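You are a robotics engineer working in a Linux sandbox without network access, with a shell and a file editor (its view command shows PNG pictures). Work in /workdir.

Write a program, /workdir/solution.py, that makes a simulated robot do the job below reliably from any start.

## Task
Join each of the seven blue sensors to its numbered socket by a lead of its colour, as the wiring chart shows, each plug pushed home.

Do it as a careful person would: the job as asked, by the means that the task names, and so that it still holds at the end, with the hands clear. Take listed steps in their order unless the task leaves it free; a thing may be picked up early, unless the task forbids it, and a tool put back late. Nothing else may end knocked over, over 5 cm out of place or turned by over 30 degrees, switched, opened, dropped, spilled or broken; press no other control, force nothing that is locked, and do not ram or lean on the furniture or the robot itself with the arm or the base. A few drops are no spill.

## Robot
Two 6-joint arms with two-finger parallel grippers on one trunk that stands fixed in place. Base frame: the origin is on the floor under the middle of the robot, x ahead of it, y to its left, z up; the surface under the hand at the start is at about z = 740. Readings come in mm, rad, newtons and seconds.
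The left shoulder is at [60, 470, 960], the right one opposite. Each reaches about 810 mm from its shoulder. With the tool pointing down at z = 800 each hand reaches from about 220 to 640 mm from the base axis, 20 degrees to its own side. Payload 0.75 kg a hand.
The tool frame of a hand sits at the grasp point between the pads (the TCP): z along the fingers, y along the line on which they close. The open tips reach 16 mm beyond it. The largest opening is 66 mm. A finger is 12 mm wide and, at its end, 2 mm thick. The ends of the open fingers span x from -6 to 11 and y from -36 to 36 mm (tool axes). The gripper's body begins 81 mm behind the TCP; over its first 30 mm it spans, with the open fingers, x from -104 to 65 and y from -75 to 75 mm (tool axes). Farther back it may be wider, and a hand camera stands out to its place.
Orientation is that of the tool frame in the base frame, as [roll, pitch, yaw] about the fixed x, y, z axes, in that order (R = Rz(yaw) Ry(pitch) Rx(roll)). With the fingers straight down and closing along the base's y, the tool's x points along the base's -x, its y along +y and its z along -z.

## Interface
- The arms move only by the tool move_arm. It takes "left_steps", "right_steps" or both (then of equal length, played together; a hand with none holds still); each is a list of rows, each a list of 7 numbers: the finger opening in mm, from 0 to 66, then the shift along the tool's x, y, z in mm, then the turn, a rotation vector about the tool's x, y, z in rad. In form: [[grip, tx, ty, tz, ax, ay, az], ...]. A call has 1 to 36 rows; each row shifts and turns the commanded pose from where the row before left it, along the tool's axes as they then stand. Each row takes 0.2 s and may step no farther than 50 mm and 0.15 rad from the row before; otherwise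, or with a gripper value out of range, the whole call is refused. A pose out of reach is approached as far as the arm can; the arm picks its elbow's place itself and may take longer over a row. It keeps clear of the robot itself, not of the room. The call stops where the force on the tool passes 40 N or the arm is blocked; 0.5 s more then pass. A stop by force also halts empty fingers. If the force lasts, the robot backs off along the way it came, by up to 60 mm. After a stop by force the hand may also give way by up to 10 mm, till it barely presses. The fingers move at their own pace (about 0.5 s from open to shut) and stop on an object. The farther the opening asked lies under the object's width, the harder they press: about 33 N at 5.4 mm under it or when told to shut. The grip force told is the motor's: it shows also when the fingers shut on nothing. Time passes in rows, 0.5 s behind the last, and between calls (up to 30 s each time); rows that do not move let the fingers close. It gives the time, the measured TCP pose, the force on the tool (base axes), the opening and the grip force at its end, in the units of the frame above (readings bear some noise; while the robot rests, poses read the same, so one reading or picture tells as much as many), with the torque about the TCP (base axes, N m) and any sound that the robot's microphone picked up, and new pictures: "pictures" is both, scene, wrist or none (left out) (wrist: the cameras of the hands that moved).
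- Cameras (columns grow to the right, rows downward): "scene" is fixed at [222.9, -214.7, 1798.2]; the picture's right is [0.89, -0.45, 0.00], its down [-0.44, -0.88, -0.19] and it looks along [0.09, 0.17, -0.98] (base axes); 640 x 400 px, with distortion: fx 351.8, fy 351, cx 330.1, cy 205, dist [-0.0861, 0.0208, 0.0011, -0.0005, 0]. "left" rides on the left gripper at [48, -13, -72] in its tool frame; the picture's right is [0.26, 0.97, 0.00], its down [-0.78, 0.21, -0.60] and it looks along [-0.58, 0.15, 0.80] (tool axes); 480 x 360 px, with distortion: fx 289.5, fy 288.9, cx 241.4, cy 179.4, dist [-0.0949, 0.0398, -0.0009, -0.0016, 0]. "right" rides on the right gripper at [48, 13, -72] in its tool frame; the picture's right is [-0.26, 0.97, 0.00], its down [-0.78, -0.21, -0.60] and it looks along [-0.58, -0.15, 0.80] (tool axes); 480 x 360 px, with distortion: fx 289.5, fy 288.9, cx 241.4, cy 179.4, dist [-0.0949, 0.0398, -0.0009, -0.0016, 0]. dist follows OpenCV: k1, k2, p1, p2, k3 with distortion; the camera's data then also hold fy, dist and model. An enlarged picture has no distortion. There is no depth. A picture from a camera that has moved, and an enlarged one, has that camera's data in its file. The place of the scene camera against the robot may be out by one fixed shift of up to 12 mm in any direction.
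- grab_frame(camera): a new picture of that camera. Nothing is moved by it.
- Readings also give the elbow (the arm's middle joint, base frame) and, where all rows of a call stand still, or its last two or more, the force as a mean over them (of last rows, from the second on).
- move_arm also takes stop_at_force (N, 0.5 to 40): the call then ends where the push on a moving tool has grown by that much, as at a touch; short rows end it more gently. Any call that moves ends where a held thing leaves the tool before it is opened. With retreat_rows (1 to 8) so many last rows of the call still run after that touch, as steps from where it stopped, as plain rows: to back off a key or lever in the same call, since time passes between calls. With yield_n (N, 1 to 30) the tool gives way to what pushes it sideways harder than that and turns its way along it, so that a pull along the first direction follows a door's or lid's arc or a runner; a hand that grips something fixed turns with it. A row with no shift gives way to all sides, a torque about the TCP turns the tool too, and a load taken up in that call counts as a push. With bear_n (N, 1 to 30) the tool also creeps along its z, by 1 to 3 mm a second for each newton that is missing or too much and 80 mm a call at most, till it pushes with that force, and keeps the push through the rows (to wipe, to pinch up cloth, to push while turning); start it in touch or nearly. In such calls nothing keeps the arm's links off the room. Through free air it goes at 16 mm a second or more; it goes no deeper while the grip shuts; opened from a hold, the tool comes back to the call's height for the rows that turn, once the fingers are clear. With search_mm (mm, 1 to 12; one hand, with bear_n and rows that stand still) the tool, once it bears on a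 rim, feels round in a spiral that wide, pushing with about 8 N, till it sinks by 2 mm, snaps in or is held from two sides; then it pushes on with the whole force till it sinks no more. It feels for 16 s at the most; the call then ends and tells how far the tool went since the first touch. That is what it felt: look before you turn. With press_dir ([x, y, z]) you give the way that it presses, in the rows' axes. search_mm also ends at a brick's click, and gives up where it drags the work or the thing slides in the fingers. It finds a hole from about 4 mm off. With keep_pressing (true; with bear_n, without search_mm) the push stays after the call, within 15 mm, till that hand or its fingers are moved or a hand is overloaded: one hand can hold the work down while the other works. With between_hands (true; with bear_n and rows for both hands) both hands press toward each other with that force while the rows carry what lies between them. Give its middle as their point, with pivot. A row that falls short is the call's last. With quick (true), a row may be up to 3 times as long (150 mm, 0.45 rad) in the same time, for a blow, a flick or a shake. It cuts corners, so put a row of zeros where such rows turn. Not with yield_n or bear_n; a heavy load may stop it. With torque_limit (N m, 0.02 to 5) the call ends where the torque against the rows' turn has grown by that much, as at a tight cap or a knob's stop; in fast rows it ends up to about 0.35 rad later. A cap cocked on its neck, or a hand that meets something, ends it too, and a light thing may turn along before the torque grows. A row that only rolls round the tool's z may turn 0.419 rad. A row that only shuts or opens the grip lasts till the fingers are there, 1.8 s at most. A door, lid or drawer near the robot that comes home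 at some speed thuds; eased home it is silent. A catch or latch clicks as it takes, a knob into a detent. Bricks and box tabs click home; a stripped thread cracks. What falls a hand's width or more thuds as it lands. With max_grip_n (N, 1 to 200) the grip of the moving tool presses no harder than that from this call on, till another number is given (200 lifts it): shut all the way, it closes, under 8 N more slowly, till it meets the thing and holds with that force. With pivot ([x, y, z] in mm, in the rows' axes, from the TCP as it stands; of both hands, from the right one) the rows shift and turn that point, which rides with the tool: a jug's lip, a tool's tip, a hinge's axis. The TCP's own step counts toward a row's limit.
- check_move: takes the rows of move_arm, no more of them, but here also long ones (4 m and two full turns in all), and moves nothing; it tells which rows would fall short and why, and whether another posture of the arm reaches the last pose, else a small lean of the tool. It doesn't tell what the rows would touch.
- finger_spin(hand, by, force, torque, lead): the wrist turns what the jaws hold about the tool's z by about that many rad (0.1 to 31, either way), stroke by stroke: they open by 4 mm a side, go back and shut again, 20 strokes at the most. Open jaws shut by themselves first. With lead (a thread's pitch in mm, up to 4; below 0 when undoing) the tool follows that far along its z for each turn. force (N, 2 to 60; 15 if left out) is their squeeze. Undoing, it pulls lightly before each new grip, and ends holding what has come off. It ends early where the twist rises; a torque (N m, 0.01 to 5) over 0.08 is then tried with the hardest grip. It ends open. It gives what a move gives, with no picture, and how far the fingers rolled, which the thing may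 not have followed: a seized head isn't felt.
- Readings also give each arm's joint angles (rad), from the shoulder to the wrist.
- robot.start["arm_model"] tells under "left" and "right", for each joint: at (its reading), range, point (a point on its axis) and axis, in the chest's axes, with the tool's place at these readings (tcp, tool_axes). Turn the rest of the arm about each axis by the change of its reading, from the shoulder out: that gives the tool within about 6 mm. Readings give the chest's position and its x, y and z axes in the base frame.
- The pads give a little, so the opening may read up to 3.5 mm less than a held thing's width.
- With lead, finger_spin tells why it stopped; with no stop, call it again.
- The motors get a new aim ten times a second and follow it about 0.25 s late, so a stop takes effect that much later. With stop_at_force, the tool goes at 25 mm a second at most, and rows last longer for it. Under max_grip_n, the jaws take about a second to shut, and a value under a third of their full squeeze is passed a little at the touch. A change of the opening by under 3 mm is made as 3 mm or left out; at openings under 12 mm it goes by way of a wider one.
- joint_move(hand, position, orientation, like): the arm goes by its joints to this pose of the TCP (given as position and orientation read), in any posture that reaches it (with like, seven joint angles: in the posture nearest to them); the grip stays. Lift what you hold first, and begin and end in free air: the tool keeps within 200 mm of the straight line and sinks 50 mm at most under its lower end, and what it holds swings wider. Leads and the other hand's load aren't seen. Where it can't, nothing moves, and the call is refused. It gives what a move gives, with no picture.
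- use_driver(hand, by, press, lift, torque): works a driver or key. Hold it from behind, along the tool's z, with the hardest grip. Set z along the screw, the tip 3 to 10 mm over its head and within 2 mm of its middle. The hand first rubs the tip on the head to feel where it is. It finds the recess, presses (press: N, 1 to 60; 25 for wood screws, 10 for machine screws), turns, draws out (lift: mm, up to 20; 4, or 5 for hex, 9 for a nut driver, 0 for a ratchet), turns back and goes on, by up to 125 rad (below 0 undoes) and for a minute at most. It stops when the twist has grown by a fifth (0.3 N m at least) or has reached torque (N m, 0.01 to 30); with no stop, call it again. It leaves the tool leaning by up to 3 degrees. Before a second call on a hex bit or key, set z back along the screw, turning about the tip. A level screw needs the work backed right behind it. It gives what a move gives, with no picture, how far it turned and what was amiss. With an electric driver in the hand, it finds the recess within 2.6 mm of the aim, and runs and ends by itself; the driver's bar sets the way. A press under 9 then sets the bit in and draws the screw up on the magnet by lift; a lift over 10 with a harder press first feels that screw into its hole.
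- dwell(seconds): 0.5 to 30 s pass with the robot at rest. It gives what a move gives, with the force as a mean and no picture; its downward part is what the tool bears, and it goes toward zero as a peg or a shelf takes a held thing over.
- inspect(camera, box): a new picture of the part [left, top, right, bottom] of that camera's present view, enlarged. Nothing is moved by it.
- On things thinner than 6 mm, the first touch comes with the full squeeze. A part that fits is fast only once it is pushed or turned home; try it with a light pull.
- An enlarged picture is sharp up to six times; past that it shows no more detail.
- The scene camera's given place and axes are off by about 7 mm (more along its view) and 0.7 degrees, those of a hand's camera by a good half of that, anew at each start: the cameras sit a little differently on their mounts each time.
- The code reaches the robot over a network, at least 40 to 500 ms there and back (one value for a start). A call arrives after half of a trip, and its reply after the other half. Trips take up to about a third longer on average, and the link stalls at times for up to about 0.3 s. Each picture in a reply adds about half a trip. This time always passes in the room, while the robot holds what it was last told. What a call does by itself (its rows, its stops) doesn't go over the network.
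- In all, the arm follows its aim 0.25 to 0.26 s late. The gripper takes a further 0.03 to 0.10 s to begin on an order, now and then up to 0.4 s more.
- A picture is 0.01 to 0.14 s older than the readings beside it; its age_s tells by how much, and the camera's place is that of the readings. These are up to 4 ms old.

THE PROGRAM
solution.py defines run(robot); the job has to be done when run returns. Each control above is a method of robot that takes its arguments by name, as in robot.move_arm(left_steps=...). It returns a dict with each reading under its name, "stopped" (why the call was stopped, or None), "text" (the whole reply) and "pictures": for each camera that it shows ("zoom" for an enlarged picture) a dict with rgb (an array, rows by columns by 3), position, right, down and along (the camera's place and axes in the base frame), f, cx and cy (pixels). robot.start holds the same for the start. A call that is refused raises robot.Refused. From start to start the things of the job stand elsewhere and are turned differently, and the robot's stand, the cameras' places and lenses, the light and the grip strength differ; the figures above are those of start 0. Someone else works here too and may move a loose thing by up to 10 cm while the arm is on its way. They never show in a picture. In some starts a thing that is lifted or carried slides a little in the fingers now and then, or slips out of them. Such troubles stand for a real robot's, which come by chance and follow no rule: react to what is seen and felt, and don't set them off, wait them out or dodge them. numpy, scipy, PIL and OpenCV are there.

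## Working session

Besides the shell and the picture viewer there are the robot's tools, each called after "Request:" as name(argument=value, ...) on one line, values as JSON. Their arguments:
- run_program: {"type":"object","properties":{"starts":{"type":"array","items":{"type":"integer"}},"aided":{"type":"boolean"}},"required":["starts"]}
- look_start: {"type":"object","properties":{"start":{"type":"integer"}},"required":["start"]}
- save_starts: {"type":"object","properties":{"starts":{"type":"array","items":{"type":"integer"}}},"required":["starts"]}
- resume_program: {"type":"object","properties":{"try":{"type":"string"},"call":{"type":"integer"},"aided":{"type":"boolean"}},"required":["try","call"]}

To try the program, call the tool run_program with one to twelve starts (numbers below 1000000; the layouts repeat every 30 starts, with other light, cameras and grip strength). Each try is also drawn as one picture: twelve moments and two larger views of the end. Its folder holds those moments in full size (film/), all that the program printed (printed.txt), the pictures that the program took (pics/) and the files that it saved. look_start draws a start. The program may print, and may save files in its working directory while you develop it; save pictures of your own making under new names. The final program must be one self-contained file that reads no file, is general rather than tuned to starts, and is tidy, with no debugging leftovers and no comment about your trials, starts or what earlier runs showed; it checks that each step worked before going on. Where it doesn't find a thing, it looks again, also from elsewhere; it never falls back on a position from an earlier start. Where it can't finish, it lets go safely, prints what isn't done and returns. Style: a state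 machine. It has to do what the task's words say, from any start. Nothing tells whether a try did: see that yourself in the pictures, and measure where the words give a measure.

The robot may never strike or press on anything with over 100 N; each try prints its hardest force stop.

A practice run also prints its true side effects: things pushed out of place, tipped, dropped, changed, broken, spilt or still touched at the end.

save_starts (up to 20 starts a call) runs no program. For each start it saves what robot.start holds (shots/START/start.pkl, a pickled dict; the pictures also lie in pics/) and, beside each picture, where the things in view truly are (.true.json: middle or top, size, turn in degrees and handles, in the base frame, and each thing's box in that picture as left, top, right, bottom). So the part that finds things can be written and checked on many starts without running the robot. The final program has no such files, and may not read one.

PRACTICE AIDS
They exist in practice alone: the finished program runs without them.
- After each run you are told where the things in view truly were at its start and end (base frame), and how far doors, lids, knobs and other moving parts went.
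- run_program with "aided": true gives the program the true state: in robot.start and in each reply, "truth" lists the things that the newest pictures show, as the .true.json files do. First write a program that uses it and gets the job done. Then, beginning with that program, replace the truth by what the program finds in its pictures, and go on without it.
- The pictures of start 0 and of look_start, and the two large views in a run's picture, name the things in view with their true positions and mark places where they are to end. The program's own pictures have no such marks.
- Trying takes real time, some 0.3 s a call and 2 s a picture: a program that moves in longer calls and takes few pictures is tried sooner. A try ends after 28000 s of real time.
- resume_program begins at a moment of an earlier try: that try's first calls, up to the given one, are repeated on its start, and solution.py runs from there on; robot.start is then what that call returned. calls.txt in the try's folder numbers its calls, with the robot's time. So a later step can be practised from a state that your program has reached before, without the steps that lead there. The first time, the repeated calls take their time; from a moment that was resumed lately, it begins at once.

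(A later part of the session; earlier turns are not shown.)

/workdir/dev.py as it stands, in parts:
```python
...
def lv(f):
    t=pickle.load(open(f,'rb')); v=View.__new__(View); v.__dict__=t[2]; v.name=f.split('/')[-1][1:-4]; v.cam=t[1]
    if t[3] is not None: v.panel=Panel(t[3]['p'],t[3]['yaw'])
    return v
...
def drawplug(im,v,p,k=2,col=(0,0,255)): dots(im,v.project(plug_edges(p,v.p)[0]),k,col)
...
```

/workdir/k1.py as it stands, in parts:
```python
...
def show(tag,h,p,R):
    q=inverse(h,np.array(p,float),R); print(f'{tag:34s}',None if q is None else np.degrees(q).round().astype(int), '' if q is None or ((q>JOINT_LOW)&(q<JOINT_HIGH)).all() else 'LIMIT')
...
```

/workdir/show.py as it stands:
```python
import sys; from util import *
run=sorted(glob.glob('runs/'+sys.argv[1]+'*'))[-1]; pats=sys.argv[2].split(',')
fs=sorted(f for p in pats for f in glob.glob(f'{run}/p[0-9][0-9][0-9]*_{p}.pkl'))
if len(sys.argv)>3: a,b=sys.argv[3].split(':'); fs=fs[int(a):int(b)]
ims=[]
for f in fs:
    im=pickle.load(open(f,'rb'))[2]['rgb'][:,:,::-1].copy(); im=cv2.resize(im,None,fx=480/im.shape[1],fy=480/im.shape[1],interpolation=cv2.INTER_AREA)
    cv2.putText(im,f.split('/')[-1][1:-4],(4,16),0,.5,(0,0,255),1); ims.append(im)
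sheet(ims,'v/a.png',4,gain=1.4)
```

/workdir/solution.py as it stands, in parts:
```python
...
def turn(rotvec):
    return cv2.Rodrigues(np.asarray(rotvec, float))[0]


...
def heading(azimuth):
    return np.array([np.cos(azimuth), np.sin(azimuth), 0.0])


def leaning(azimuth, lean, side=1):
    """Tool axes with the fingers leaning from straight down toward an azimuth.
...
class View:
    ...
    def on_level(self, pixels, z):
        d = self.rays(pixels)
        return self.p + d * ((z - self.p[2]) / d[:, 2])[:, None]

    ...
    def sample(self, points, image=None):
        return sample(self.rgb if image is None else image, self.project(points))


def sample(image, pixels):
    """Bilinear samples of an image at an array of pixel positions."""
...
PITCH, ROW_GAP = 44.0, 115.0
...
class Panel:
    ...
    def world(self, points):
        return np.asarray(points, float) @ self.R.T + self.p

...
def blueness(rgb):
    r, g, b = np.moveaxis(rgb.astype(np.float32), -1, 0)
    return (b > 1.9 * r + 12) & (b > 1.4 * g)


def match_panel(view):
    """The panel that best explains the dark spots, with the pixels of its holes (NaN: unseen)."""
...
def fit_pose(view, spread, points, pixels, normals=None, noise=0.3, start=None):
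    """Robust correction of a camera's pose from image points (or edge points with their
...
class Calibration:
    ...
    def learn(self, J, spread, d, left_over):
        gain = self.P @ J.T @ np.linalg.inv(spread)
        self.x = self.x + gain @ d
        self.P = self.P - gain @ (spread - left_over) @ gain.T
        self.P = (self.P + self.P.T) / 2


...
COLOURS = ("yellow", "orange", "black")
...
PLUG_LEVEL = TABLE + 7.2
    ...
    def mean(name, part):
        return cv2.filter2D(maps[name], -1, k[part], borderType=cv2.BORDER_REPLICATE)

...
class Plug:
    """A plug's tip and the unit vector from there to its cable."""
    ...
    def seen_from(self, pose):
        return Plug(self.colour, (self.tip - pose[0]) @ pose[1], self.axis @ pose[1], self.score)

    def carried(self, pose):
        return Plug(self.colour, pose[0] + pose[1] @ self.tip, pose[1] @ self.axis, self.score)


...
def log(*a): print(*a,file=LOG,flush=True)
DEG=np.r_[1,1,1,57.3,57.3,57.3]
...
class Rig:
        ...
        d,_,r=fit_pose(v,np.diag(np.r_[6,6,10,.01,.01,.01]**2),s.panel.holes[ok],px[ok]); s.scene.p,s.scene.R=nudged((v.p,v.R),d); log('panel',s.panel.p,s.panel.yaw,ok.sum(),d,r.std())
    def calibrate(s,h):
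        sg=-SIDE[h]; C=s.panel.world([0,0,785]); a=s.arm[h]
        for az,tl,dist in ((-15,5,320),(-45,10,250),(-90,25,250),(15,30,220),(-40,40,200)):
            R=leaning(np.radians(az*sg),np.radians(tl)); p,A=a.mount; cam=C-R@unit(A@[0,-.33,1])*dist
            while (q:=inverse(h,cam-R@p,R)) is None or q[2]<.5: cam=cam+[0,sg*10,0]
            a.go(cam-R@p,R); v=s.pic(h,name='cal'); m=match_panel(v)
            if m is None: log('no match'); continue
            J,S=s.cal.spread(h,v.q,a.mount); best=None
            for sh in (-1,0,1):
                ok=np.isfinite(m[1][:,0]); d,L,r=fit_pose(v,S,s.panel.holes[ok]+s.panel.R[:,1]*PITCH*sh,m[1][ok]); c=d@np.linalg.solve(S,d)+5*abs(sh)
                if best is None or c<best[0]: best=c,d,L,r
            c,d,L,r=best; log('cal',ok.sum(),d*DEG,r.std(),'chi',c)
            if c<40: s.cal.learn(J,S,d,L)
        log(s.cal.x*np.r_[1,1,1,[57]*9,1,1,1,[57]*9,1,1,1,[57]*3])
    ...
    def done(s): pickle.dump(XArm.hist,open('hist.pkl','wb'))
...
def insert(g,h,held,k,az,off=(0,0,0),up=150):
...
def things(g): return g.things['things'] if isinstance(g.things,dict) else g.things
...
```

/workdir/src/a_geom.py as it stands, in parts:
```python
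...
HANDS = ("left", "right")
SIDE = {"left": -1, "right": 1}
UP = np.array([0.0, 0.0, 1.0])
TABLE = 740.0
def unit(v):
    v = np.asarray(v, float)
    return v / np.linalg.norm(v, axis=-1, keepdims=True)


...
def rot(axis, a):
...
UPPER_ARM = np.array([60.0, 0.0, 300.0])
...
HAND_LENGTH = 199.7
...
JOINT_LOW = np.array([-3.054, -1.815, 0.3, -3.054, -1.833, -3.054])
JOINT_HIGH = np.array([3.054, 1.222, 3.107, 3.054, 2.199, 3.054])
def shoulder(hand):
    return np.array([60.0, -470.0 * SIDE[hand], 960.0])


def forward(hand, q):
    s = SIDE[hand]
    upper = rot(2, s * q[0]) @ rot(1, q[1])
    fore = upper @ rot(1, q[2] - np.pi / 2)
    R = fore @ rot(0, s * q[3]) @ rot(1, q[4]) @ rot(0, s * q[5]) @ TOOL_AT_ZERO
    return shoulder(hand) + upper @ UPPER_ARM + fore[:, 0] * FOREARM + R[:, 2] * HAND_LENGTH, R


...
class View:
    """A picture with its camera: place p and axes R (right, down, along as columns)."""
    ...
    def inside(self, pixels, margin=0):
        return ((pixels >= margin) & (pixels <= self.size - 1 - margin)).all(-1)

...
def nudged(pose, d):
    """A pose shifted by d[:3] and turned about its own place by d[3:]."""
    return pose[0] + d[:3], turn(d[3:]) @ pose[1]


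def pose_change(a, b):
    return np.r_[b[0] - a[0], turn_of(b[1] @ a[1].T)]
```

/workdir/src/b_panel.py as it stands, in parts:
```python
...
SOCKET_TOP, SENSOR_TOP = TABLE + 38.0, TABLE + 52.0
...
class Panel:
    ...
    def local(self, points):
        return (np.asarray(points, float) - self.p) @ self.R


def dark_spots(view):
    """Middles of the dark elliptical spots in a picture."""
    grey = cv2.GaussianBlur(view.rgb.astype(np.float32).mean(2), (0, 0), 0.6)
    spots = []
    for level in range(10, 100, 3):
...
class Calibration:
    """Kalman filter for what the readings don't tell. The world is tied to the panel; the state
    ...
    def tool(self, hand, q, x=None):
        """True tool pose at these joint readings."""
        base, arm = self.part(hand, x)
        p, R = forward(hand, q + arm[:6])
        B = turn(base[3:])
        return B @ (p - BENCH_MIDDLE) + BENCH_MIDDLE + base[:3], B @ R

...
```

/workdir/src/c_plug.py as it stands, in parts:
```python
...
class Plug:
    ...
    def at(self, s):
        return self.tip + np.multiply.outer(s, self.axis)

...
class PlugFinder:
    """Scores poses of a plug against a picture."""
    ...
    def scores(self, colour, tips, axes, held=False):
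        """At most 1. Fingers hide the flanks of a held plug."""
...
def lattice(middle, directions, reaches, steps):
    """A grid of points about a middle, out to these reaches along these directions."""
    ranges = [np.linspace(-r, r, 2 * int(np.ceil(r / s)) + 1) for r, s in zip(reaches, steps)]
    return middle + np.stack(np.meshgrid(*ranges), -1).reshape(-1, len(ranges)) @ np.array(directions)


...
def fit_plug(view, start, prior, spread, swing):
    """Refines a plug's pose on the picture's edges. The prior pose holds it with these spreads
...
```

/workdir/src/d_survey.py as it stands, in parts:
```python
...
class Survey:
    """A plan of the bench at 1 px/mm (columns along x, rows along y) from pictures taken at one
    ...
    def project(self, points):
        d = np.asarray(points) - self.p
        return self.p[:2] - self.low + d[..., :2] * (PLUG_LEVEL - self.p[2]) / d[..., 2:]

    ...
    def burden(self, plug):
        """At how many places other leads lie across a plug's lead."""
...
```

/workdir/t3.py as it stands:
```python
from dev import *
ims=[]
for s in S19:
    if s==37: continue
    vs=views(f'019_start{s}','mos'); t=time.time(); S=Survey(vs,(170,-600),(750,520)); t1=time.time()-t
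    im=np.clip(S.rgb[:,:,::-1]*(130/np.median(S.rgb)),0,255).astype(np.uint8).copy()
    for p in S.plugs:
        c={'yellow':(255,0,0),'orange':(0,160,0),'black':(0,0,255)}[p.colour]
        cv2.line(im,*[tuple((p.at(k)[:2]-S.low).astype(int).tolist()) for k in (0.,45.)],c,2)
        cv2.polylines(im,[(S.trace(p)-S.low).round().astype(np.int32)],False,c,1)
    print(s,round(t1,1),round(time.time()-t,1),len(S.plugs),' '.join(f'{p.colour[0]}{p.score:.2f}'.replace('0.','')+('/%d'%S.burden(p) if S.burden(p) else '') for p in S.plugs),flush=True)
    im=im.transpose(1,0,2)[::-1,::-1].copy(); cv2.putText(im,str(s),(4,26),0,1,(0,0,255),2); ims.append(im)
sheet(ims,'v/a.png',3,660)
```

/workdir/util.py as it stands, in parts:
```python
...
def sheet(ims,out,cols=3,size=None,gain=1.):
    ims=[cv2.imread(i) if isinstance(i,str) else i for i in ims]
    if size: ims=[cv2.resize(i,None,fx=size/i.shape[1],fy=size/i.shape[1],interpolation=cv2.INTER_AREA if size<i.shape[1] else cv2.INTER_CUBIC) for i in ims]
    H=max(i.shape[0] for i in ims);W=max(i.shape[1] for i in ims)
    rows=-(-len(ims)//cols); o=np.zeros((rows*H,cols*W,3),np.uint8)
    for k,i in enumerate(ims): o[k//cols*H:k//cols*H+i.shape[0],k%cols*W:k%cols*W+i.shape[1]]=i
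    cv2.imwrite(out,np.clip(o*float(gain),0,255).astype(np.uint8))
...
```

```bash
cd /workdir && cat > src/f_arm.py <<'E'


# ---------------------------------------------------------------- the arms

# Balls (x, y, z, radius) that fill the hand behind the fingers' ends, in tool axes.
HAND_BALLS = np.array([[x, y, -97, 19] for x in (-12, 12) for y in (-58, -20, 20, 58)]
                      + [[0, -17, -52, 17], [0, 17, -52, 17], [50, 0, -92, 16], [-48, 0, -108, 20],
                         [-83, -8, -100, 22], [-83, 8, -100, 22], [0, 0, -140, 36], [0, 0, -195, 38]], float)
DESK_FRONT, DESK_TOP = 182.0, 835.0


def jacobian(hand, q):
    pose = forward(hand, q)
    return np.stack([pose_change(pose, forward(hand, q + s)) / 1e-5 for s in 1e-5 * np.eye(6)], 1)


def with_tool_at(hand, q, place):
    """Joint angles with the wrist as in q that put the tool at a place, or as near as they can."""
    q = q.copy()
    for _ in range(12):
        p = forward(hand, q)[0]
        if np.linalg.norm(place - p) < 0.05:
            break
        J = np.stack([(forward(hand, q + s)[0] - p) / 1e-4 for s in 1e-4 * np.eye(6)[:3]], 1)
        q[:3] += np.clip(np.linalg.solve(J.T @ J + 200 * np.eye(3), J.T @ (place - p)), -0.3, 0.3)
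        q[:3] = np.clip(q[:3], JOINT_LOW[:3] + 0.03, JOINT_HIGH[:3] - 0.03)
    return q


def box_distance(points, low, high):
    d = np.maximum(np.asarray(low) - points, points - np.asarray(high))
    return np.linalg.norm(np.maximum(d, 0), axis=-1) + np.minimum(d.max(-1), 0)


class Arm:
    """One arm. It is steered in joint angles, each led by what friction and sag hold it back."""

    DRAG = np.array([1.8, 12.0, 6.5, 2.0, 3.0, 2.0]) * 1e-3
    SAG = np.array([0.0, 15.0, 5.0, 2.0, -1.0, 0.0]) * 1e-3
    FINE = np.array([0.5, 0.7, 0.8, 3.0, 2.0, 4.0]) * 1e-3
    STIFFNESS = np.array([55.0, 350.0, 300.0, 100.0, 48.0, 13.0]) * 1e3

    def __init__(self, start, hand, calibration):
        self.hand, self.side, self.calibration = hand, SIDE[hand], calibration
        self.take(start)
        self.told, self.opening = self.reading, 66.0
        self.lead = np.stack([-self.DRAG, self.DRAG]) - self.SAG
        view, (p, R) = View(start["pictures"][hand]), forward(hand, self.q)
        self.lens, self.mount = view, (R.T @ (view.p - p), R.T @ view.R)
        self.light = np.median(view.rgb[:len(view.rgb) // 2], axis=(0, 1))
        self.grip = self.held = None

    def take(self, reply):
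        def value(name):
            return np.array(reply[f"{self.hand}_{name}"], float)

        self.reading = value("position"), Rotation.from_euler("xyz", value("orientation")).as_matrix()
        self.q = self.merged(np.delete(value("joint angles"), 2), self.reading)
        self.force, self.gap = value("contact_force"), float(value("finger_gap"))

    def merged(self, q, pose):
        """The joint angles that best agree with a reading of them and one of the tool's pose."""
        weights = 5e-4 / np.array([0.15, 0.15, 0.15, 8e-4, 8e-4, 8e-4])
        J = jacobian(self.hand, q) * weights[:, None]
        gap = pose_change(forward(self.hand, q), pose) * weights
        return q + np.linalg.solve(J.T @ J + np.eye(6), J.T @ gap)

    @property
    def pose(self):
        return self.calibration.tool(self.hand, self.q)

    @property
    def camera(self):
        return self.calibration.camera(self.hand, self.q, self.mount)

    def joints(self, pose):
        """Joint angles for a pose, or None if it is out of reach."""
        q = self.calibration.joints(self.hand, *pose)
        return q if q is not None and (q > JOINT_LOW + 0.02).all() and (q < JOINT_HIGH - 0.02).all() else None

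    def balls(self, q):
        """Middles and radii of balls that fill the hand and the forearm."""
        p, R = self.calibration.tool(self.hand, q)
        elbow = shoulder(self.hand) + rot(2, self.side * q[0]) @ rot(1, q[1]) @ UPPER_ARM
        forearm = np.linspace(elbow, p - R[:, 2] * HAND_LENGTH, 7)[:-1]
        return np.vstack([p + HAND_BALLS[:, :3] @ R.T, forearm]), np.r_[HAND_BALLS[:, 3], [36.0] * 6]

    def way(self, start, end, shares):
        """Joint angles on the way on which the tool goes straight and the wrist's joints turn evenly."""
        a, b = forward(self.hand, start)[0], forward(self.hand, end)[0]
        return [with_tool_at(self.hand, start + (end - start) * s, a + (b - a) * s) for s in shares]

    def led(self, q, way):
        share = 0.5 + 0.5 * np.clip(way / self.FINE, -1, 1) ** 3
        return q + self.lead[0] * (1 - share) + self.lead[1] * share

    def learn_lead(self, goal, way):
        miss = np.clip(goal - self.q, -0.008, 0.008) * np.array([0.6, 0.7, 0.7, 0.2, 0.3, 0.2])
        self.lead[0] += miss * np.where(way < 0, 1, 0.5)
        self.lead[1] += miss * np.where(way > 0, 1, 0.5)
E
cat > src/g_rig.py <<'E'


# ---------------------------------------------------------------- moving and looking

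class Setback(Exception):
    """A step did not work out."""


class Rig:
    """Both arms and the cameras, with what is known of the things that the arms must keep off."""

    READY = np.array([0.45, -0.17, 1.65, 0.0, 1.68, 0.0])
    PARKED = np.array([2.3, -0.17, 1.65, 0.0, 1.68, 0.0])

    def __init__(self, robot):
        self.robot, self.calibration = robot, Calibration()
        self.arms = [Arm(robot.start, hand, self.calibration) for hand in HANDS]
        self.scene = View(robot.start["pictures"]["scene"])
        self.panel = self.chart = None
        self.heard = ""

    def other(self, arm):
        return self.arms[1 - self.arms.index(arm)]

    def call(self, control, **arguments):
        reply = getattr(self.robot, control)(**arguments)
        for arm in self.arms:
            arm.take(reply)
        self.heard += " ".join(line for line in reply["text"].splitlines() if line.startswith("heard"))
        return reply

    def play(self, aims):
        """Takes each arm through its list of joint aims."""
        rows, told = {arm: [] for arm in aims}, {arm: arm.told for arm in aims}
        for step in zip(*aims.values()):
            changes = {arm: pose_change(told[arm], forward(arm.hand, q)) for arm, q in zip(aims, step)}
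            count = 1 + int(max(max(np.linalg.norm(d[:3]) / 48, np.linalg.norm(d[3:]) / 0.145)
                                for d in changes.values()))
            for arm, d in changes.items():
                for _ in range(count):
                    rows[arm].append([arm.opening, *(d.reshape(2, 3) @ told[arm][1] / count).ravel().tolist()])
                    told[arm] = nudged(told[arm], d / count)
        for k in range(0, max(map(len, rows.values())), 36):
            reply = self.call("move_arm", **{arm.hand + "_steps": r[k:k + 36] for arm, r in rows.items()})
            if reply["stopped"]:
                for arm in aims:
                    arm.told = arm.reading
                raise Setback(f"the arm was stopped ({reply['stopped']})")
        for arm in aims:
            arm.told = told[arm]

    def reach(self, arm, goal):
        """Joint angles for a goal that is given as a pose or as joint angles."""
        q = arm.joints(goal) if isinstance(goal, tuple) else goal
        if q is None:
            raise Setback(f"the {arm.hand} arm can't reach there")
        return q

    def go(self, goals, speed=150.0, smooth=False):
        """Moves arms straight to their goals, together; smoothly, for a hanging lead's sake."""
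        ends = {arm: self.reach(arm, goal) for arm, goal in goals.items()}
        seconds = max(max(np.linalg.norm(forward(arm.hand, q)[0] - arm.reading[0]) / speed,
                          abs(q - arm.q).max() * 300 / speed) for arm, q in ends.items())
        count = int(np.clip(seconds / 0.2, 21, 36)) if smooth else 1 + int(seconds / 0.2)
        shares = np.arange(1, count + 1) / count
        if smooth:
            shares -= np.sin(2 * np.pi * shares) / (2 * np.pi)
        aims = {}
        for arm, q in ends.items():
            way = arm.way(arm.q, q, shares[:-1]) + [q]
            aims[arm] = [arm.led(b, b - a if a is not way[-3:][0] else q - a) for a, b in zip([arm.q] + way, way)]
        self.play(aims)

    def clearance(self, arm, q):
        """How far the arm stays from the bench, the desk, the panel, the chart and the other arm."""
        middles, radii = arm.balls(q)
        others, their_radii = self.other(arm).balls(self.other(arm).q)
        gaps = [middles[:, 2] - TABLE, box_distance(middles, (-300, -650, 0), (DESK_FRONT, 650, DESK_TOP)),
                (np.linalg.norm(middles[:, None] - others, axis=2) - their_radii).min(1)]
        gaps += [thing.distance(middles) for thing in (self.panel, self.chart) if thing]
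        return (np.min(gaps, axis=0) - radii).min()

    def travel(self, arm, goal):
        """Moves an empty hand to a goal, by a way that keeps clear of things."""
        end = self.reach(arm, goal)
        if arm.q[0] > 2.0:
            self.swing(arm, self.READY)
        a, b = arm.reading[0], forward(arm.hand, end)[0]
        wanted = min(self.clearance(arm, arm.q) - 3, self.clearance(arm, end) - 3, 25)
        best = None
        for level, aside in ((0, 0), (950, 0), (1050, 0), (1050, 120), (1150, 120), (1100, 240)):
            stops = [arm.q, end]
            if level:
                shift = np.array([0, -arm.side * aside, 0])
                stops[1:1] = [with_tool_at(arm.hand, q, np.r_[p[:2], max(p[2], level)] + shift)
                              for q, p in ((arm.q, a), (end, b))]
            room = min(self.clearance(arm, q) for pair in zip(stops, stops[1:])
                       for q in arm.way(*pair, np.linspace(0, 1, 9)))
            if best is None or room > best[0]:
                best = room, stops
            if room >= wanted:
                break
        for q in best[1][1:]:
            if abs(q - arm.q).max() > 0.03 or q is end:
                self.go({arm: q})

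    def swing(self, arm, q):
        """A joint move through free air, after which the told pose is known exactly."""
        p, R = forward(arm.hand, q)
        self.call("joint_move", hand=arm.hand, position=p.tolist(), like=np.insert(q, 2, 0).tolist(),
                  orientation=Rotation.from_matrix(R).as_euler("xyz").tolist())
        arm.told = p, R

    def park(self, arm):
        """Takes an arm back over the robot's desk, out of the scene camera's way."""
        if arm.q[0] < 2.0:
            self.travel(arm, self.READY)
            self.swing(arm, self.PARKED)

    def creep(self, arm, pose):
        """A short move that also learns how far each joint has to be led."""
        goal = self.reach(arm, pose)
        way = goal - arm.q
        self.play({arm: [arm.led(goal, way)]})
        arm.learn_lead(goal, way)

    def settle(self, arm, pose, within, point=(0, 0, 0), tries=8):
        """Creeps up to a pose, till a point of the tool is within these distances (level, height)."""
        for _ in range(tries):
            p, R = arm.pose
            miss = p + R @ point - pose[0] - pose[1] @ point
            if np.hypot(*miss[:2]) < within[0] and abs(miss[2]) < within[1]:
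                return
            self.creep(arm, pose)

    def press(self, arm, pose, force):
        """Aims at a pose, and beyond it by as much as makes the tool push with this force."""
        goal = self.reach(arm, pose)
        aim = arm.led(goal, goal - arm.q) + jacobian(arm.hand, goal)[:3].T @ force / arm.STIFFNESS
        self.play({arm: [aim, aim]})

    def set_fingers(self, arm, opening):
        arm.opening = float(opening)
        self.call("move_arm", **{arm.hand + "_steps": [[arm.opening] + [0.0] * 6]})

    def picture(self, arm=None, corner=None, zoom=1.0):
        """A picture from an arm's camera or the scene camera, or the part from a corner on, enlarged."""
        lens, name = (arm.lens, arm.hand) if arm else (self.scene, "scene")
        if zoom < 1.1:
            view = View(self.robot.grab_frame(camera=name)["pictures"][name])
        else:
            size = lens.size / zoom
            corner = np.clip(corner, 0, lens.size - size)
            box = np.round(np.r_[corner, corner + size]).astype(int).tolist()
            view = View(self.robot.inspect(camera=name, box=box)["pictures"]["zoom"])
        if arm:
            R = view.R @ arm.mount[1].T
            arm.q = arm.merged(arm.q, (view.p - R @ arm.mount[0], R))
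        view.p, view.R = arm.camera if arm else (self.scene.p, self.scene.R)
        return view

    def close_up(self, arm, point, radius):
        """A picture of all that lies within a radius of a point."""
        lens, pose = (arm.lens, arm.camera) if arm else (self.scene, (self.scene.p, self.scene.R))
        pixels = lens.project(point + radius * np.vstack([pose[1].T[:2], -pose[1].T[:2]]), pose)
        zoom = min((lens.size / np.ptp(pixels, axis=0)).min(), 6.0)
        return self.picture(arm, (pixels.min(0) + pixels.max(0) - lens.size / zoom) / 2, zoom)

    def cover(self, points, zoom):
        """Enlarged scene pictures that together show all these points."""
        views, size = [], self.scene.size / zoom
        pixels = self.scene.project(points)
        pixels = pixels[self.scene.inside(pixels, 3)]
        while len(pixels):
            first = pixels[pixels[:, 0].argmin()]
            corners = np.clip(first - 3 - np.outer(np.linspace(0, 1, 9), [0, size[1] - 6]), 0, self.scene.size - size)
            shown = (abs(pixels - corners[:, None] - size / 2) <= size / 2 - 2).all(2)
            k = shown.sum(1).argmax()
            views.append(self.picture(None, corners[k], zoom))
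            pixels = pixels[~shown[k]]
        return views

    def find_plug(self, arm, guess, reaches, swing, lying=False, held=False):
        """Looks for a plug near a guess with an arm's camera. The reaches are sideways, along the plug
        and toward the camera. Returns None if it isn't there."""
        middle = guess.at(31.0)
        view = self.close_up(arm, guess.at(24.0), max(reaches[0] + 20, reaches[1] + 32))
        distance = np.linalg.norm(middle - view.p)
        front = UP if lying else unit(np.cross(guess.axis, np.cross(view.p - middle, guess.axis)))
        side = unit(np.cross(front, guess.axis))
        middles = lattice(middle, (side, guess.axis, front if lying else unit(view.p - middle)), reaches,
                          (1.5, 2.0, 0.08 * distance))
        axes = unit(lattice(guess.axis, (side, front), (0.1, swing) if held else (swing, 0), (0.12, 0.2)))
        finder = PlugFinder(view, arm.light, view.f[0] / distance)
        spread = np.diag([16.0, 16.0, 4.0]) if lying else 0.06 * distance
        best = None
        for rough in finder.best(guess.colour, middles, axes, 3, held):
            plug = fit_plug(view, rough, rough, spread, 0.25)
            plug.score *= finder.scores(plug.colour, plug.tip[None], plug.axis[None], held)[0]
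            log("   cand", round(rough.score, 2), round(plug.score, 2), plug.at(31.0) - middle, plug.axis)  #D
            if plug.score > (best.score if best else 0.2):
                best = plug
            if plug.score > 0.55:
                break
        keep(view, guess, best, arm.light)  #D
        return best
E
cat >> /tmp/ins.py <<'E'
E
python3 - <<'E'
s=open('/workdir/src/b_panel.py').read()
s=s.replace('''        return (np.asarray(points, float) - self.p) @ self.R
''','''        return (np.asarray(points, float) - self.p) @ self.R

    def distance(self, points):
        points = self.local(points)
        return np.minimum(box_distance(points, (-90, -158, 0), (-38, 158, SOCKET_TOP)),
                          box_distance(points, (25, -152, 0), (77, 152, SENSOR_TOP)))
''')
open('/workdir/src/b_panel.py','w').write(s)
s=open('/workdir/src/g_rig.py').read()
s=s.replace("b - a if a is not way[-3:][0] else q - a) for","b - a) for")
open('/workdir/src/g_rig.py','w').write(s)
E
grep -n "heard" runs/018*/log.txt | head -2
```

```text
33:   TEXT 62.3 None ['heard: snap']
38:   TEXT 67.5 None ['heard: pop']
```

```bash
cd /workdir && cat > src/h_job.py <<'E'


# ---------------------------------------------------------------- grips

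class Grip:
    """A way to hold a lead: the place (mm from the plug's tip), whether the tip points to the hand
    camera's side (1) or away from it (-1), and the finger gaps that show it to be held."""

    def __init__(self, place, sign, gaps):
        self.place, self.sign, self.gaps = place, sign, gaps

    def pose(self, plug, toward, angle, depth):
        """The tool pose with the fingers coming along toward, at an angle to the plug's tip."""
        across = unit(toward - (toward @ plug.axis) * plug.axis)
        z = np.sin(angle) * across - np.cos(angle) * plug.axis
        x = -self.sign * (np.sin(angle) * plug.axis + np.cos(angle) * across)
        R = np.stack([x, np.cross(z, x), z], 1)
        return plug.at(self.place) - R @ [2.5, 0, depth], R


BY_PLUG = Grip(31.0, 1, (9.5, 16.5))
BY_CABLE = Grip(66.0, -1, (0.6, 7.0))
DEGREE = np.pi / 180


def upright(held, tip, azimuth):
    """The tool pose, facing an azimuth, that stands a held plug on its tip at a place."""
    R = leaning(azimuth, np.arccos(-held.axis[2]), -np.sign(held.axis[0]))
    axis = np.cross(R @ held.axis, UP)
    R = turn(axis) @ R
    return tip - R @ held.tip, R


def moved(pose, shift):
    return pose[0] + shift, pose[1]


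def awkwardness(q):
    """A cost for postures with the arm stretched, the wrist straight or a joint near its limit."""
    if q is None:
        return np.inf
    room = np.minimum(q - JOINT_LOW, JOINT_HIGH - q)
    return (10 * max(0.9 - q[2], 0) ** 2 + 40 * max(0.55 - q[4], 0) ** 2
            + 100 * (np.maximum(0.15 - room, 0) ** 2).sum())


class Pick:
    """A way to take a lead from the bench."""

    def __init__(self, arm, grip, plug, angle, skew, tilt):
        self.arm, self.grip, self.plug, self.angle, self.skew, self.tilt = arm, grip, plug, angle, skew, tilt
        self.opening = (30.0 if grip is BY_PLUG else 22.0) + 16 * abs(skew)

    def pose(self):
        place = np.r_[self.plug.at(self.grip.place)[:2], self.plug.at(31.0)[2]]
        axis = rot(2, self.skew) @ unit(self.plug.axis * [1, 1, 0])
        turned = Plug(self.plug.colour, place - self.grip.place * axis, axis)
        depth = 8.0 if self.grip is BY_PLUG else 10.5
        return self.grip.pose(turned, turn(self.tilt * axis) @ -UP, self.angle, depth)


# ---------------------------------------------------------------- the job

class Job:
    def __init__(self, robot):
        self.rig = Rig(robot)
        self.wiring = {}
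        self.done = []
        self.main = self.helper = self.sensor = None

    # ---- getting to know the place

    def find_panel(self):
        rig = self.rig
        for arm in rig.arms:
            rig.swing(arm, rig.READY)
            rig.swing(arm, rig.PARKED)
        view = rig.picture()
        P = view.on_level(np.argwhere(blueness(view.rgb))[:, ::-1], SENSOR_TOP)
        P = P[(P[:, 0] < 680) & (P[:, 0] > 400) & (abs(P[:, 1]) < 330)]
        middle = (np.percentile(P, 3, axis=0) + np.percentile(P, 97, axis=0)) / 2 + [-45, 0, 0]
        view = rig.close_up(None, middle, 170)
        rig.panel, pixels = match_panel(view)
        seen = np.isfinite(pixels[:, 0])
        d = fit_pose(view, np.diag(np.r_[6, 6, 10, 0.01, 0.01, 0.01] ** 2), rig.panel.holes[seen], pixels[seen])[0]
        rig.scene.p, rig.scene.R = nudged((view.p, view.R), d)
        return "calibrate"

    def calibrate(self):
        rig = self.rig
        middle = rig.panel.world([0, 0, 785])
        for arm in rig.arms:
            lights = []
            for azimuth, lean, distance in ((15, 5, 320), (45, 10, 250), (90, 25, 250), (40, 40, 200), (-15, 30, 220)):
                R = leaning(arm.side * azimuth * DEGREE, lean * DEGREE)
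                place = middle - R @ (unit(arm.mount[1] @ [0, -0.33, 1]) * distance + arm.mount[0])
                while (q := arm.joints((place, R))) is None or q[2] < 0.5:
                    place = place - [0, arm.side * 10, 0]
                rig.travel(arm, (place, R))
                view = rig.picture(arm)
                match = match_panel(view)
                if match is None:
                    log("no match")  #D
                    continue
                J, spread = rig.calibration.spread(arm.hand, arm.q, arm.mount)
                seen, fits = np.isfinite(match[1][:, 0]), []
                for shift in (-1, 0, 1):
                    d, left, r = fit_pose(view, spread, rig.panel.holes[seen] + rig.panel.R[:, 1] * PITCH * shift,
                                          match[1][seen])
                    fits.append((d @ np.linalg.solve(spread, d) + 5 * abs(shift), d, left, r))
                cost, d, left, r = min(fits, key=lambda f: f[0])
                log("cal", seen.sum(), d * DEG, round(r.std(), 2), round(cost, 1))  #D
                if cost < 40:
                    rig.calibration.learn(J, spread, d, left)
                bench = rig.panel.world(lattice(np.array([0, 0, TABLE]), np.eye(3)[:2], (200, 280), (10, 10)))
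                pixels = view.project(bench[rig.panel.distance(bench) > 60])
                lights.append(sample(view.rgb, pixels[view.inside(pixels) & (pixels[:, 1] < view.c[1])]))
            arm.light = np.median(np.vstack(lights), axis=0)
            rig.park(arm)
        return "read_chart"

    # ---- choosing the next lead

    def hole_azimuth(self, arm, hole):
        """The best direction from which an arm can push a plug into a hole, with its cost."""
        held = Plug("", [27, 0, 27], [-0.82, 0, -0.57])
        choices = (0, 10, 20, -10, 28) if hole < 7 else (85, 75, 65, 58)
        costs = [(max(awkwardness(arm.joints(upright(held, self.rig.panel.holes[hole] + UP * z, arm.side * a * DEGREE)))
                      for z in (-12, 60)) + 0.002 * (a - choices[0]) ** 2, arm.side * a * DEGREE) for a in choices]
        return min(costs)

    def effort(self, arm, sensor):
        return self.hole_azimuth(arm, 7 + sensor)[0] + self.hole_azimuth(arm, self.wiring[sensor][1])[0]

    def next_sensors(self):
        """The sensors that may come next, with their arms and costs. A hand comes at a sensor over its
        empty neighbours, so the row is filled from within outward."""
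        left, right = self.rig.arms
        if self.done:
            ends = ((left, min(self.done) - 1), (right, max(self.done) + 1))
            return [(arm, k, 0.0) for arm, k in ends if 0 <= k < 7]
        costs = [[self.effort(arm, k) for k in range(7)] for arm in (left, right)]
        return [(arm, k, sum(costs[0][:k]) + sum(costs[1][k + 1:]) + costs[a][k])
                for a, arm in enumerate((left, right)) for k in range(7)]

    def best_pick(self, survey, plug, arm, grip):
        best = np.inf, None
        angles = (55, 62, 68) if grip is BY_PLUG else (80, 70, 58, 46)
        options = sorted((0.004 * (a - angles[0]) ** 2 + 0.002 * s * s + 0.008 * t * t, a, s, t) for a in angles
                         for s in (0, -15, 15, -30, 30, -42, 42) for t in (0, -14, 14))
        for cost, *turns in options:
            if cost >= best[0]:
                break
            pick = Pick(arm, grip, plug, *np.multiply(turns, DEGREE))
            p, R = pick.pose()
            q = arm.joints((p, R))
            cost += max(awkwardness(q), awkwardness(arm.joints((p + 45 * UP, R))))
            if cost >= best[0]:
                continue
            cost += 0.1 * max(8 - self.rig.clearance(arm, q), 0) ** 2
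            half = pick.opening / 2
            swept = lattice(p + R @ [2.5, 0, 10], (unit(R[:, 0] * [1, 1, 0]), R[:, 1]), (10, half + 4), (2, 1))
            beside = np.linalg.norm(np.cross(swept - plug.tip, plug.axis)[:, 2:], axis=1) > (10 if grip is BY_PLUG else 6)
            cost += 40 * sum(survey.share(c, swept) * (beside | (c != plug.colour)) for c in COLOURS).mean()
            if cost < best[0]:
                best = cost, pick
        return best

    def survey(self):
        rig = self.rig
        if len(self.done) == 7:
            return None
        for arm in rig.arms:
            rig.park(arm)
        low, high = (170, rig.panel.p[1] - 540), (750, rig.panel.p[1] + 540)
        area = lattice(np.r_[np.add(low, high) / 2, PLUG_LEVEL], np.eye(3)[:2], np.subtract(high, low) / 2 - 15, (15, 15))
        survey = Survey(rig.cover(area, 3.0), low, high)
        plugs = [p for p in survey.plugs if rig.panel.distance(p.at(25.0)) > 15]
        options, picks = [], {}
        for main, sensor, effort in self.next_sensors():
            for plug in plugs:
                if plug.colour != self.wiring[sensor][0] or not np.isfinite(effort):
                    continue
                for arm, grip in itertools.product(rig.arms, (BY_PLUG, BY_CABLE)):
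                    if (plug, arm, grip) not in picks:
                        picks[plug, arm, grip] = self.best_pick(survey, plug, arm, grip)
                    cost, pick = picks[plug, arm, grip]
                    cost += effort + 2 * survey.burden(plug) + 30 * max(0.65 - plug.score, 0)
                    options.append((cost + 3 * ((arm is main) != (grip is BY_PLUG)), main, sensor, pick))
        cost, self.main, self.sensor, self.pick = min(options, key=lambda o: o[0])
        self.helper = rig.other(self.main)
        k = self.pick  #D
        log("CHOSE", self.sensor, self.main.hand, round(cost, 1), k.arm.hand, k.grip.place, k.plug.colour, k.plug.tip, np.degrees([k.angle, k.skew, k.tilt]), survey.burden(k.plug))  #D
        keepsurvey(survey, k)  #D
        return "pick_up"

    # ---- handling a lead

    def holds(self, arm):
        return arm.grip is not None and arm.grip.gaps[0] < arm.gap < arm.grip.gaps[1]

    def shut_on(self, arm, grip, plug):
        self.rig.set_fingers(arm, 0)
        arm.grip, arm.held = grip, plug.seen_from(arm.pose)
        log("shut", arm.hand, arm.gap, arm.held.tip, arm.held.axis)  #D
        if not self.holds(arm):
            raise Setback("the fingers closed on nothing")

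    def measure_held(self, arm):
        by_plug = arm.grip is BY_PLUG
        plug = self.rig.find_plug(arm, arm.held.carried(arm.pose), (3, 8, 6) if by_plug else (10, 10, 12), 0.3, held=by_plug)
        if plug is None:
            raise Setback("the plug isn't seen in the hand")
        arm.held = plug.seen_from(arm.pose)
        log("held", arm.hand, arm.gap, arm.held.tip, arm.held.axis, round(plug.score, 2))  #D

    def pick_up(self):
        rig, pick, arm = self.rig, self.pick, self.pick.arm
        arm.opening = pick.opening
        rig.travel(arm, moved(pick.pose(), 45 * UP))
        pick.plug = rig.find_plug(arm, pick.plug, (16, 16, 0), 0.25, lying=True)
        if pick.plug is None:
            raise Setback("the plug isn't where it lay")
        pose = pick.pose()
        rig.go({arm: moved(pose, 16 * UP)})
        rig.settle(arm, moved(pose, 16 * UP), (1.5, 3))
        rig.go({arm: pose}, 60)
        rig.settle(arm, pose, (1.2, 0.8), tries=4)
        axis = rot(2, pick.skew) @ pick.plug.axis
        self.shut_on(arm, pick.grip, Plug(pick.plug.colour, pick.plug.at(pick.grip.place) - pick.grip.place * axis, axis))
        rig.go({arm: moved(pose, 70 * UP)}, 100)
        self.measure_held(arm)
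        offer = self.offer(arm)
        over = arm.reading[0] * [1, 1, 0]
        over[0] = np.clip(over[0], 300, 560)
        rig.go({arm: with_tool_at(arm.hand, offer, over + 1040 * UP)}, 120)
        rig.go({arm: with_tool_at(arm.hand, offer, over + 1270 * UP)}, 40, smooth=True)
        rig.go({arm: offer}, 70, smooth=True)
        return "take_hanging"

    @property
    def front(self):
        """The x of the place in front of the panel where leads pass from hand to hand."""
        return self.rig.panel.holes[3, 0] - 110

    def offer(self, arm):
        """The posture in which an arm lets its lead hang free."""
        if arm.grip is BY_CABLE:
            return self.rig.reach(arm, (np.array([self.front, 0, 1290]), leaning(arm.side * np.pi / 2, np.pi / 2)))
        R = leaning(arm.side * 60 * DEGREE, 55 * DEGREE) @ rot(2, arm.side * np.pi / 2)
        return self.rig.reach(arm, (np.array([self.front - 40, 0, 1250]), R))

    def take(self, arm, grip, guess, azimuth, angle, reaches):
        """Takes a plug that hangs near a guess, once it hangs still."""
        rig, toward = self.rig, heading(azimuth)
        arm.opening = 44.0
        R = grip.pose(Plug(guess.colour, guess.tip, UP), toward, angle, 0)[1]
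        sight = R @ unit([-0.36, 0.08 * -arm.side, 1])
        rig.travel(arm, (guess.at(25.0) - sight * (140 + 1.6 * reaches[0]) - R @ arm.mount[0], R))
        plug = self.watch(arm, guess, reaches)
        pose = grip.pose(plug, toward, angle, 5.0)
        rig.go({arm: moved(pose, -45 * pose[1][:, 2])}, 100)
        plug = self.watch(arm, plug, (10, 8, 15))
        pose = grip.pose(plug, toward, angle, 5.0)
        rig.go({arm: pose}, 80)
        rig.settle(arm, pose, (1.5, 1.5), tries=4)
        self.shut_on(arm, grip, plug)
        self.measure_held(arm)

    def watch(self, arm, guess, reaches):
        """The pose of a hanging plug, when it has stopped swinging."""
        before = None
        for _ in range(14):
            plug = self.rig.find_plug(arm, guess, reaches, 0.4)
            if plug:
                log("watch", now(), plug.at(31.0), plug.axis, round(plug.score, 2), plug.at(31.0) - self.rig.other(arm).pose[0])  #D
            if plug and before and np.linalg.norm(plug.at(31.0) - before.at(31.0)) < 3:
                return plug
            self.rig.call("dwell", seconds=4.0 if before else 0.5)
            before = plug
        raise Setback("the hanging plug can't be followed")

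    def take_hanging(self):
        rig = self.rig
        holder = next(arm for arm in rig.arms if self.holds(arm))
        arm = rig.other(holder)
        top = holder.held.carried(holder.pose)
        drop = 385 if holder.grip is BY_CABLE else 345
        guess = Plug(top.colour, top.at(90.0) * [1, 1, 0] + UP * (holder.pose[0][2] - drop - 28), UP)
        if arm is self.main:
            self.take(arm, BY_PLUG, guess, arm.side * 20 * DEGREE, 65 * DEGREE, (55, 35, 50))
        else:
            self.take(arm, BY_CABLE, guess, arm.side * 90 * DEGREE, 80 * DEGREE, (55, 35, 50))
        if (holder is self.main) != (holder.grip is BY_PLUG):
            return "swap"
        return "plug_socket"

    def let_go(self, arm, back=70.0):
        self.rig.set_fingers(arm, 28)
        arm.grip = arm.held = None
        p, R = arm.pose
        self.rig.go({arm: (p - back * R[:, 2], R)}, 100)

    def holding(self, arm, place):
        """The pose in which the helping hand holds a lead by its cable at a place."""
        return np.array(place, float), leaning(arm.side * 100 * DEGREE, 80 * DEGREE, -1)

    def swap(self):
        rig = self.rig
        top, low = sorted(rig.arms, key=lambda arm: -arm.pose[0][2])
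        rig.go({top: with_tool_at(top.hand, top.q, np.array([self.front, -top.side * 170, 1080])),
                low: with_tool_at(low.hand, low.q, np.array([self.front, -low.side * 110, 1050]))}, 100)
        rig.go({low: self.offer(low), top: upright(top.held, np.array([self.front, -top.side * 20, 900]), top.side * 90 * DEGREE)}, 100)
        self.let_go(top, 120)
        return "take_hanging"

    def insert(self, arm, hole, azimuth):
        rig, place = self.rig, self.rig.panel.holes[hole]
        rig.go({arm: upright(arm.held, place + 25 * UP, azimuth)}, 100)
        self.measure_held(arm)
        ahead = heading(azimuth)
        for attempt, (forth, aside) in enumerate(((0, 0), (-1.5, 0), (1.5, 0), (0, 1.5), (0, -1.5))):
            pose = upright(arm.held, place + (forth - 0.5) * ahead + aside * np.cross(UP, ahead), azimuth)

            def depth():
                return place[2] - arm.held.carried(arm.pose).tip[2]

            for height in (12, 6):
                rig.creep(arm, moved(pose, height * UP))
            rig.settle(arm, moved(pose, 2.5 * UP), (0.6, 1.2), arm.held.tip)
            log("over", hole, arm.held.carried(arm.pose).tip - place)  #D
            snap(rig, arm, "over")  #D
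            rig.heard = ""
            for height in (-2, -5):
                rig.press(arm, moved(pose, height * UP), np.zeros(3))
            for force in (4, 8, 11, 14, 17):
                if "snap" in rig.heard or (force > 4 and depth() < 2.5):
                    break
                rig.press(arm, moved(pose, -min(depth() + 2, 10.5) * UP), -force * UP)
                log("  push", force, arm.held.carried(arm.pose).tip - place, arm.force, rig.heard)  #D
            if "snap" in rig.heard:
                rig.press(arm, arm.pose, np.zeros(3))
                return
            snap(rig, arm, "fail")  #D
            rig.go({arm: moved(pose, 25 * UP)}, 60)
            self.measure_held(arm)
        raise Setback("the plug doesn't go home")

    def plug_socket(self):
        rig, main, helper = self.rig, self.main, self.helper
        hole = self.wiring[self.sensor][1]
        place, azimuth = rig.panel.holes[hole], self.hole_azimuth(main, hole)[1]
        rig.go({main: upright(main.held, place + [-30, 0, 130], azimuth),
                helper: self.holding(helper, place + [-100, main.side * 200, 200])}, 100)
        rig.go({main: upright(main.held, place + [0, 0, 70], azimuth),
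                helper: self.holding(helper, place + [-100, main.side * 190, 170])}, 100)
        self.insert(main, hole, azimuth)
        self.let_go(main, 110)
        overview(rig)  #D
        return "hand_over"

    def hand_over(self):
        rig, main, helper = self.rig, self.main, self.helper
        top = rig.panel.holes[self.wiring[self.sensor][1]] + 44 * UP
        y = -main.side * np.clip(-main.side * top[1], -40, 120)
        place = np.array([self.front, y, top[2] + np.sqrt(260 ** 2 - 110 ** 2 - (y - top[1]) ** 2)])
        R = leaning(main.side * 30 * DEGREE, 55 * DEGREE)
        rig.travel(main, (place - 35 * UP - 130 * heading(main.side * 45 * DEGREE), R))
        rig.go({helper: self.holding(helper, place)}, 100)
        self.measure_held(helper)
        overview(rig)  #D
        self.take(main, BY_PLUG, helper.held.carried(helper.pose), main.side * 30 * DEGREE, 55 * DEGREE, (14, 12, 15))
        self.let_go(helper, 120)
        return "plug_sensor"

    def plug_sensor(self):
        rig, main = self.rig, self.main
        hole = 7 + self.sensor
        place, azimuth = rig.panel.holes[hole], self.hole_azimuth(main, hole)[1]
        rig.park(self.helper)
        rig.go({main: upright(main.held, place + [-20, -main.side * 20, 170], azimuth)}, 100)
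        overview(rig)  #D
        self.insert(main, hole, azimuth)
        self.let_go(main, 110)
        rig.go({main: with_tool_at(main.hand, main.q, main.reading[0] + [-30, -main.side * 30, 120])})
        self.done.append(self.sensor)
        return "survey"

    def run(self):
        state = "find_panel"
        while state:
            log("==", state, now())  #D
            state = getattr(self, state)()


def run(robot):
    Job(robot).run()
E
cat > src/z_dev.py <<'E'


import pickle, traceback
np.set_printoptions(precision=1,suppress=True,linewidth=200,formatter={'float':lambda v:f'{v:.2f}' if abs(v)<1.5 else f'{v:.1f}'})
LOG=open('log.txt','w'); DEG=np.r_[1,1,1,57.3,57.3,57.3]; G={'n':0,'clock':0,'calls':0}
def log(*a): print(*a,file=LOG,flush=True)
def now(): return f"t{G['clock']:.0f}#{G['calls']}"
def dump(name,view,**kw):
    G['n']+=1; d={k:v for k,v in view.__dict__.items() if k in ('p','R','f','c','dist','size')}; d['rgb']=cv2.imencode('.png',view.rgb)[1]; d.update(kw)
    rig=G['job'].rig; pickle.dump((name,'',d,rig.panel.__dict__ if rig.panel else None),open(f"p{G['n']:03d}_{name}.pkl",'wb'))
def pl(p): return p and (p.colour,p.tip,p.axis,p.score)
def keep(view,guess,best,light): dump('plug',view,guess=pl(guess),best=pl(best),light=light); log(f"   p{G['n']:03d}")
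def keepsurvey(S,k):
    im=np.clip(S.rgb[:,:,::-1]*(130/np.median(S.rgb)),0,255).astype(np.uint8).copy()
    for p in S.plugs: cv2.circle(im,tuple((p.at(0.)[:2]-S.low).astype(int).tolist()),5,(0,0,255) if p is k.plug else (255,0,0),2)
    G['n']+=1; cv2.imwrite(f"s{G['n']:03d}.jpg",im.transpose(1,0,2)[::-1,::-1])
def snap(rig,arm,name):
    if G.get('full') or name=='fail': dump(name,rig.picture(arm),best=pl(arm.held.carried(arm.pose)) if arm.held else None)
def overview(rig,force=False):
    if G.get('full') or force: dump('s',rig.close_up(None,rig.panel.world([-50,0,850]),230))
class Spy:
    def __init__(s,robot): s.r=robot; s.start=robot.start; s.Refused=robot.Refused
    def __getattr__(s,name):
        def f(**kw):
            r=getattr(s.r,name)(**kw); G['calls']+=1; G['clock']=r.get('clock',G['clock'])
            extra=[l for l in r.get('text','').split('\n') if l and not l.startswith(('left','right','chest','clock','stops so','new pic','enlarged','heard: snap'))]
            if name not in ('inspect','grab_frame') and (r['stopped'] or extra): log('   TEXT',now(),name,r['stopped'],extra)
            return r
        return f
def run(robot):
    t=time.time(); job=G['job']=Job(Spy(robot)); G['full']=FULL
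    try: job.run()
    except Exception as e:
        log(traceback.format_exc()); print('EXC',repr(e))
        for a in job.rig.arms: log(a.hand,a.pose[0],a.q,a.gap); dump('end',job.rig.picture(a))
    overview(job.rig,True); print('done',job.done,now(),round(time.time()-t))
if not hasattr(Job,'read_chart'):
    def read_chart(s): s.wiring=dict(enumerate(zip('yellow yellow orange black orange black yellow'.split(),(2,0,4,1,6,3,5)))); return 'survey'
    Job.read_chart=read_chart
E
cat > mk <<'E'
#!/bin/bash
# mk [0|1]: dev build; mk final: clean build
if [ "$1" = final ]; then cat src/[a-w]_*.py | grep -v '  #D$' > solution.py; else (cat src/[a-z]_*.py; echo "FULL=${1:-1}") > solution.py; fi
python3 -m py_compile solution.py && wc -l solution.py
E
chmod +x mk; python3 - <<'E'
s=open('/workdir/dev.py').read()
s=s.replace("    if t[3] is not None","    if v.rgb.ndim<3: v.rgb=cv2.imdecode(v.rgb,1)\n    if t[3] is not None")
s+='''
def log(*a): print(*a)
def keep(*a): pass
def mkplug(t): return t and Plug(*t)
'''
open('/workdir/dev.py','w').write(s)
open('/workdir/show.py','w').write('''from dev import *
# show.py RUN names [a:b] [cols] [width]
vs=views(sys.argv[1],*sys.argv[2].split(','))
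if len(sys.argv)>3 and sys.argv[3]!='-':
    if ':' in sys.argv[3]: a,b=sys.argv[3].split(':'); vs=[v for v in vs if int(a)<=int(v.name[:3])<=int(b)]
    else: vs=[v for v in vs if int(v.name[:3]) in map(int,sys.argv[3].split(','))]
W=int(sys.argv[5]) if len(sys.argv)>5 else 380; ims=[]
for v in vs:
    k=W/v.size[0]; im=cv2.resize(v.rgb[:,:,::-1],None,fx=k,fy=k,interpolation=cv2.INTER_AREA); im=np.clip(im*min(2,200/np.percentile(im,95)),0,255).astype(np.uint8)
    if getattr(v,'best',None): drawplug(im,v,mkplug(v.best),k)
    elif getattr(v,'guess',None): drawplug(im,v,mkplug(v.guess),k,(255,0,255))
    cv2.putText(im,v.name,(4,16),0,.5,(0,255,0),1); ims.append(im)
sheet(ims,'v/a.png',int(sys.argv[4]) if len(sys.argv)>4 else 5); print(len(ims))
''')
E
./mk 1
```

```text
1342 solution.py
```

Request:
run_program(starts=[15])

```text
start 15: the program ran to its end; ended at 104 s after 57 calls; force stops 0; side effects: io yellow lead6 is still touched; picture: runs/020_start15/film.png
truly, at the start (base frame, mm): yellow sensor lead middle [339.0, 270.0, 743.0]; yellow plug middle [345.0, 155.0, 747.0], turned 12.0 degrees; yellow plug middle [384.0, 164.0, 747.0], turned -166.0 degrees; yellow sensor lead middle [367.0, -383.0, 743.0]; yellow plug middle [344.0, -269.0, 747.0], turned -180.0 degrees; yellow plug middle [384.0, -268.0, 747.0], turned 2.0 degrees; orange sensor lead middle [417.0, 251.0, 745.0]; orange plug middle [416.0, 137.0, 749.0], turned 53.0 degrees; orange plug middle [458.0, 149.0, 747.0], turned -153.0 degrees; black sensor lead middle [505.0, -500.0, 743.0]; black plug middle [481.0, -386.0, 747.0], turned -179.0 degrees; black plug middle [521.0, -385.0, 747.0], turned 3.0 degrees; orange sensor lead middle [533.0, 251.0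, 743.0]; orange plug middle [512.0, 139.0, 747.0], turned -2.0 degrees; orange plug middle [550.0, 135.0, 747.0], turned -177.0 degrees; black sensor lead middle [678.0, 227.0, 743.0]
truly, at the end (base frame, mm): yellow sensor lead middle [339.0, 270.0, 743.0]; yellow plug middle [345.0, 155.0, 747.0], turned 12.0 degrees; yellow plug middle [384.0, 164.0, 747.0], turned -166.0 degrees; yellow sensor lead middle [367.0, -383.0, 743.0]; yellow plug middle [344.0, -269.0, 747.0], turned -180.0 degrees; yellow plug middle [384.0, -268.0, 747.0], turned 2.0 degrees; orange sensor lead middle [417.0, 251.0, 745.0]; orange plug middle [416.0, 137.0, 749.0], turned 53.0 degrees; orange plug middle [458.0, 149.0, 747.0], turned -153.0 degrees; black sensor lead middle [505.0, -500.0, 743.0]; black plug middle [481.0, -386.0, 747.0], turned -179.0 degrees; black plug middle [521.0, -385.0, 747.0], turned 3.0 degrees; orange sensor lead middle [533.0, 251.0, 743.0]; orange plug middle [512.0, 139.0, 747.0], turned -2.0 degrees; orange plug middle [550.0, 135.0, 747.0], turned -177.0 degrees; black sensor lead middle [678.0, 227.0, 743.0]
EXC Setback("the plug isn't seen in the hand")
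done [] t102#57 60
```

```bash
cd /workdir && ./lg 020 1,40 && python3 show.py 020 plug,end
```

```text
== find_panel t0#0
== calibrate t9#6
no match
cal 11 [-8.2 6.8 -9.4 -0.69 2.6 -1.12] 0.1 3.9
cal 11 [-0.23 -1.10 0.19 0.10 -0.19 -0.27] 0.11 0.9
no match
no match
cal 12 [-11.6 -4.3 1.15 3.6 0.98 -2.1] 0.13 9.5
cal 10 [-3.9 -1.9 -0.34 0.02 -0.09 0.25] 0.13 4.2
cal 12 [-0.60 -1.39 -0.43 -0.16 -0.13 0.29] 0.74 6.7
cal 9 [-0.48 -1.08 1.05 0.22 -0.01 0.18] 0.13 1.7
cal 10 [-0.73 -0.15 0.20 0.06 0.05 -0.16] 0.13 0.9
== read_chart t66#32
== survey t66#32
CHOSE 0 left 0.6 66.0 yellow [554.4 -354.8 747.2] [80.0 0.00 0.00] 0
== pick_up t66#40
 cand 0.58 0.55 [4.2 -2.6 -0.55] [0.27 -0.96 -0.01]
 p002
shut 3.1 [-62.6 -0.21 23.0] [0.99 -0.00 -0.16]
 p003
Traceback (most recent call last):
 File "solution.py", line 1334, in run
 try: job.run()
 ~~~~~~~^^
 File "solution.py", line 1298, in run
 state = getattr(self, state)()
 File "solution.py", line 1137, in pick_up
 self.measure_held(arm)
 ~~~~~~~~~~~~~~~~~^^^^^
 File "solution.py", line 1118, in measure_held
 raise Setback("the plug isn't seen in the hand")
<run_path>.Setback: the plug isn't seen in the hand

left [-154.4 247.9 1083.7] [2.3 -0.16 1.7 0.00 1.7 -0.00] 66.0
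[575.4 -420.1 829.3] [0.05 0.82 1.07 0.13 1.33 -1.9] 3.1
4
```

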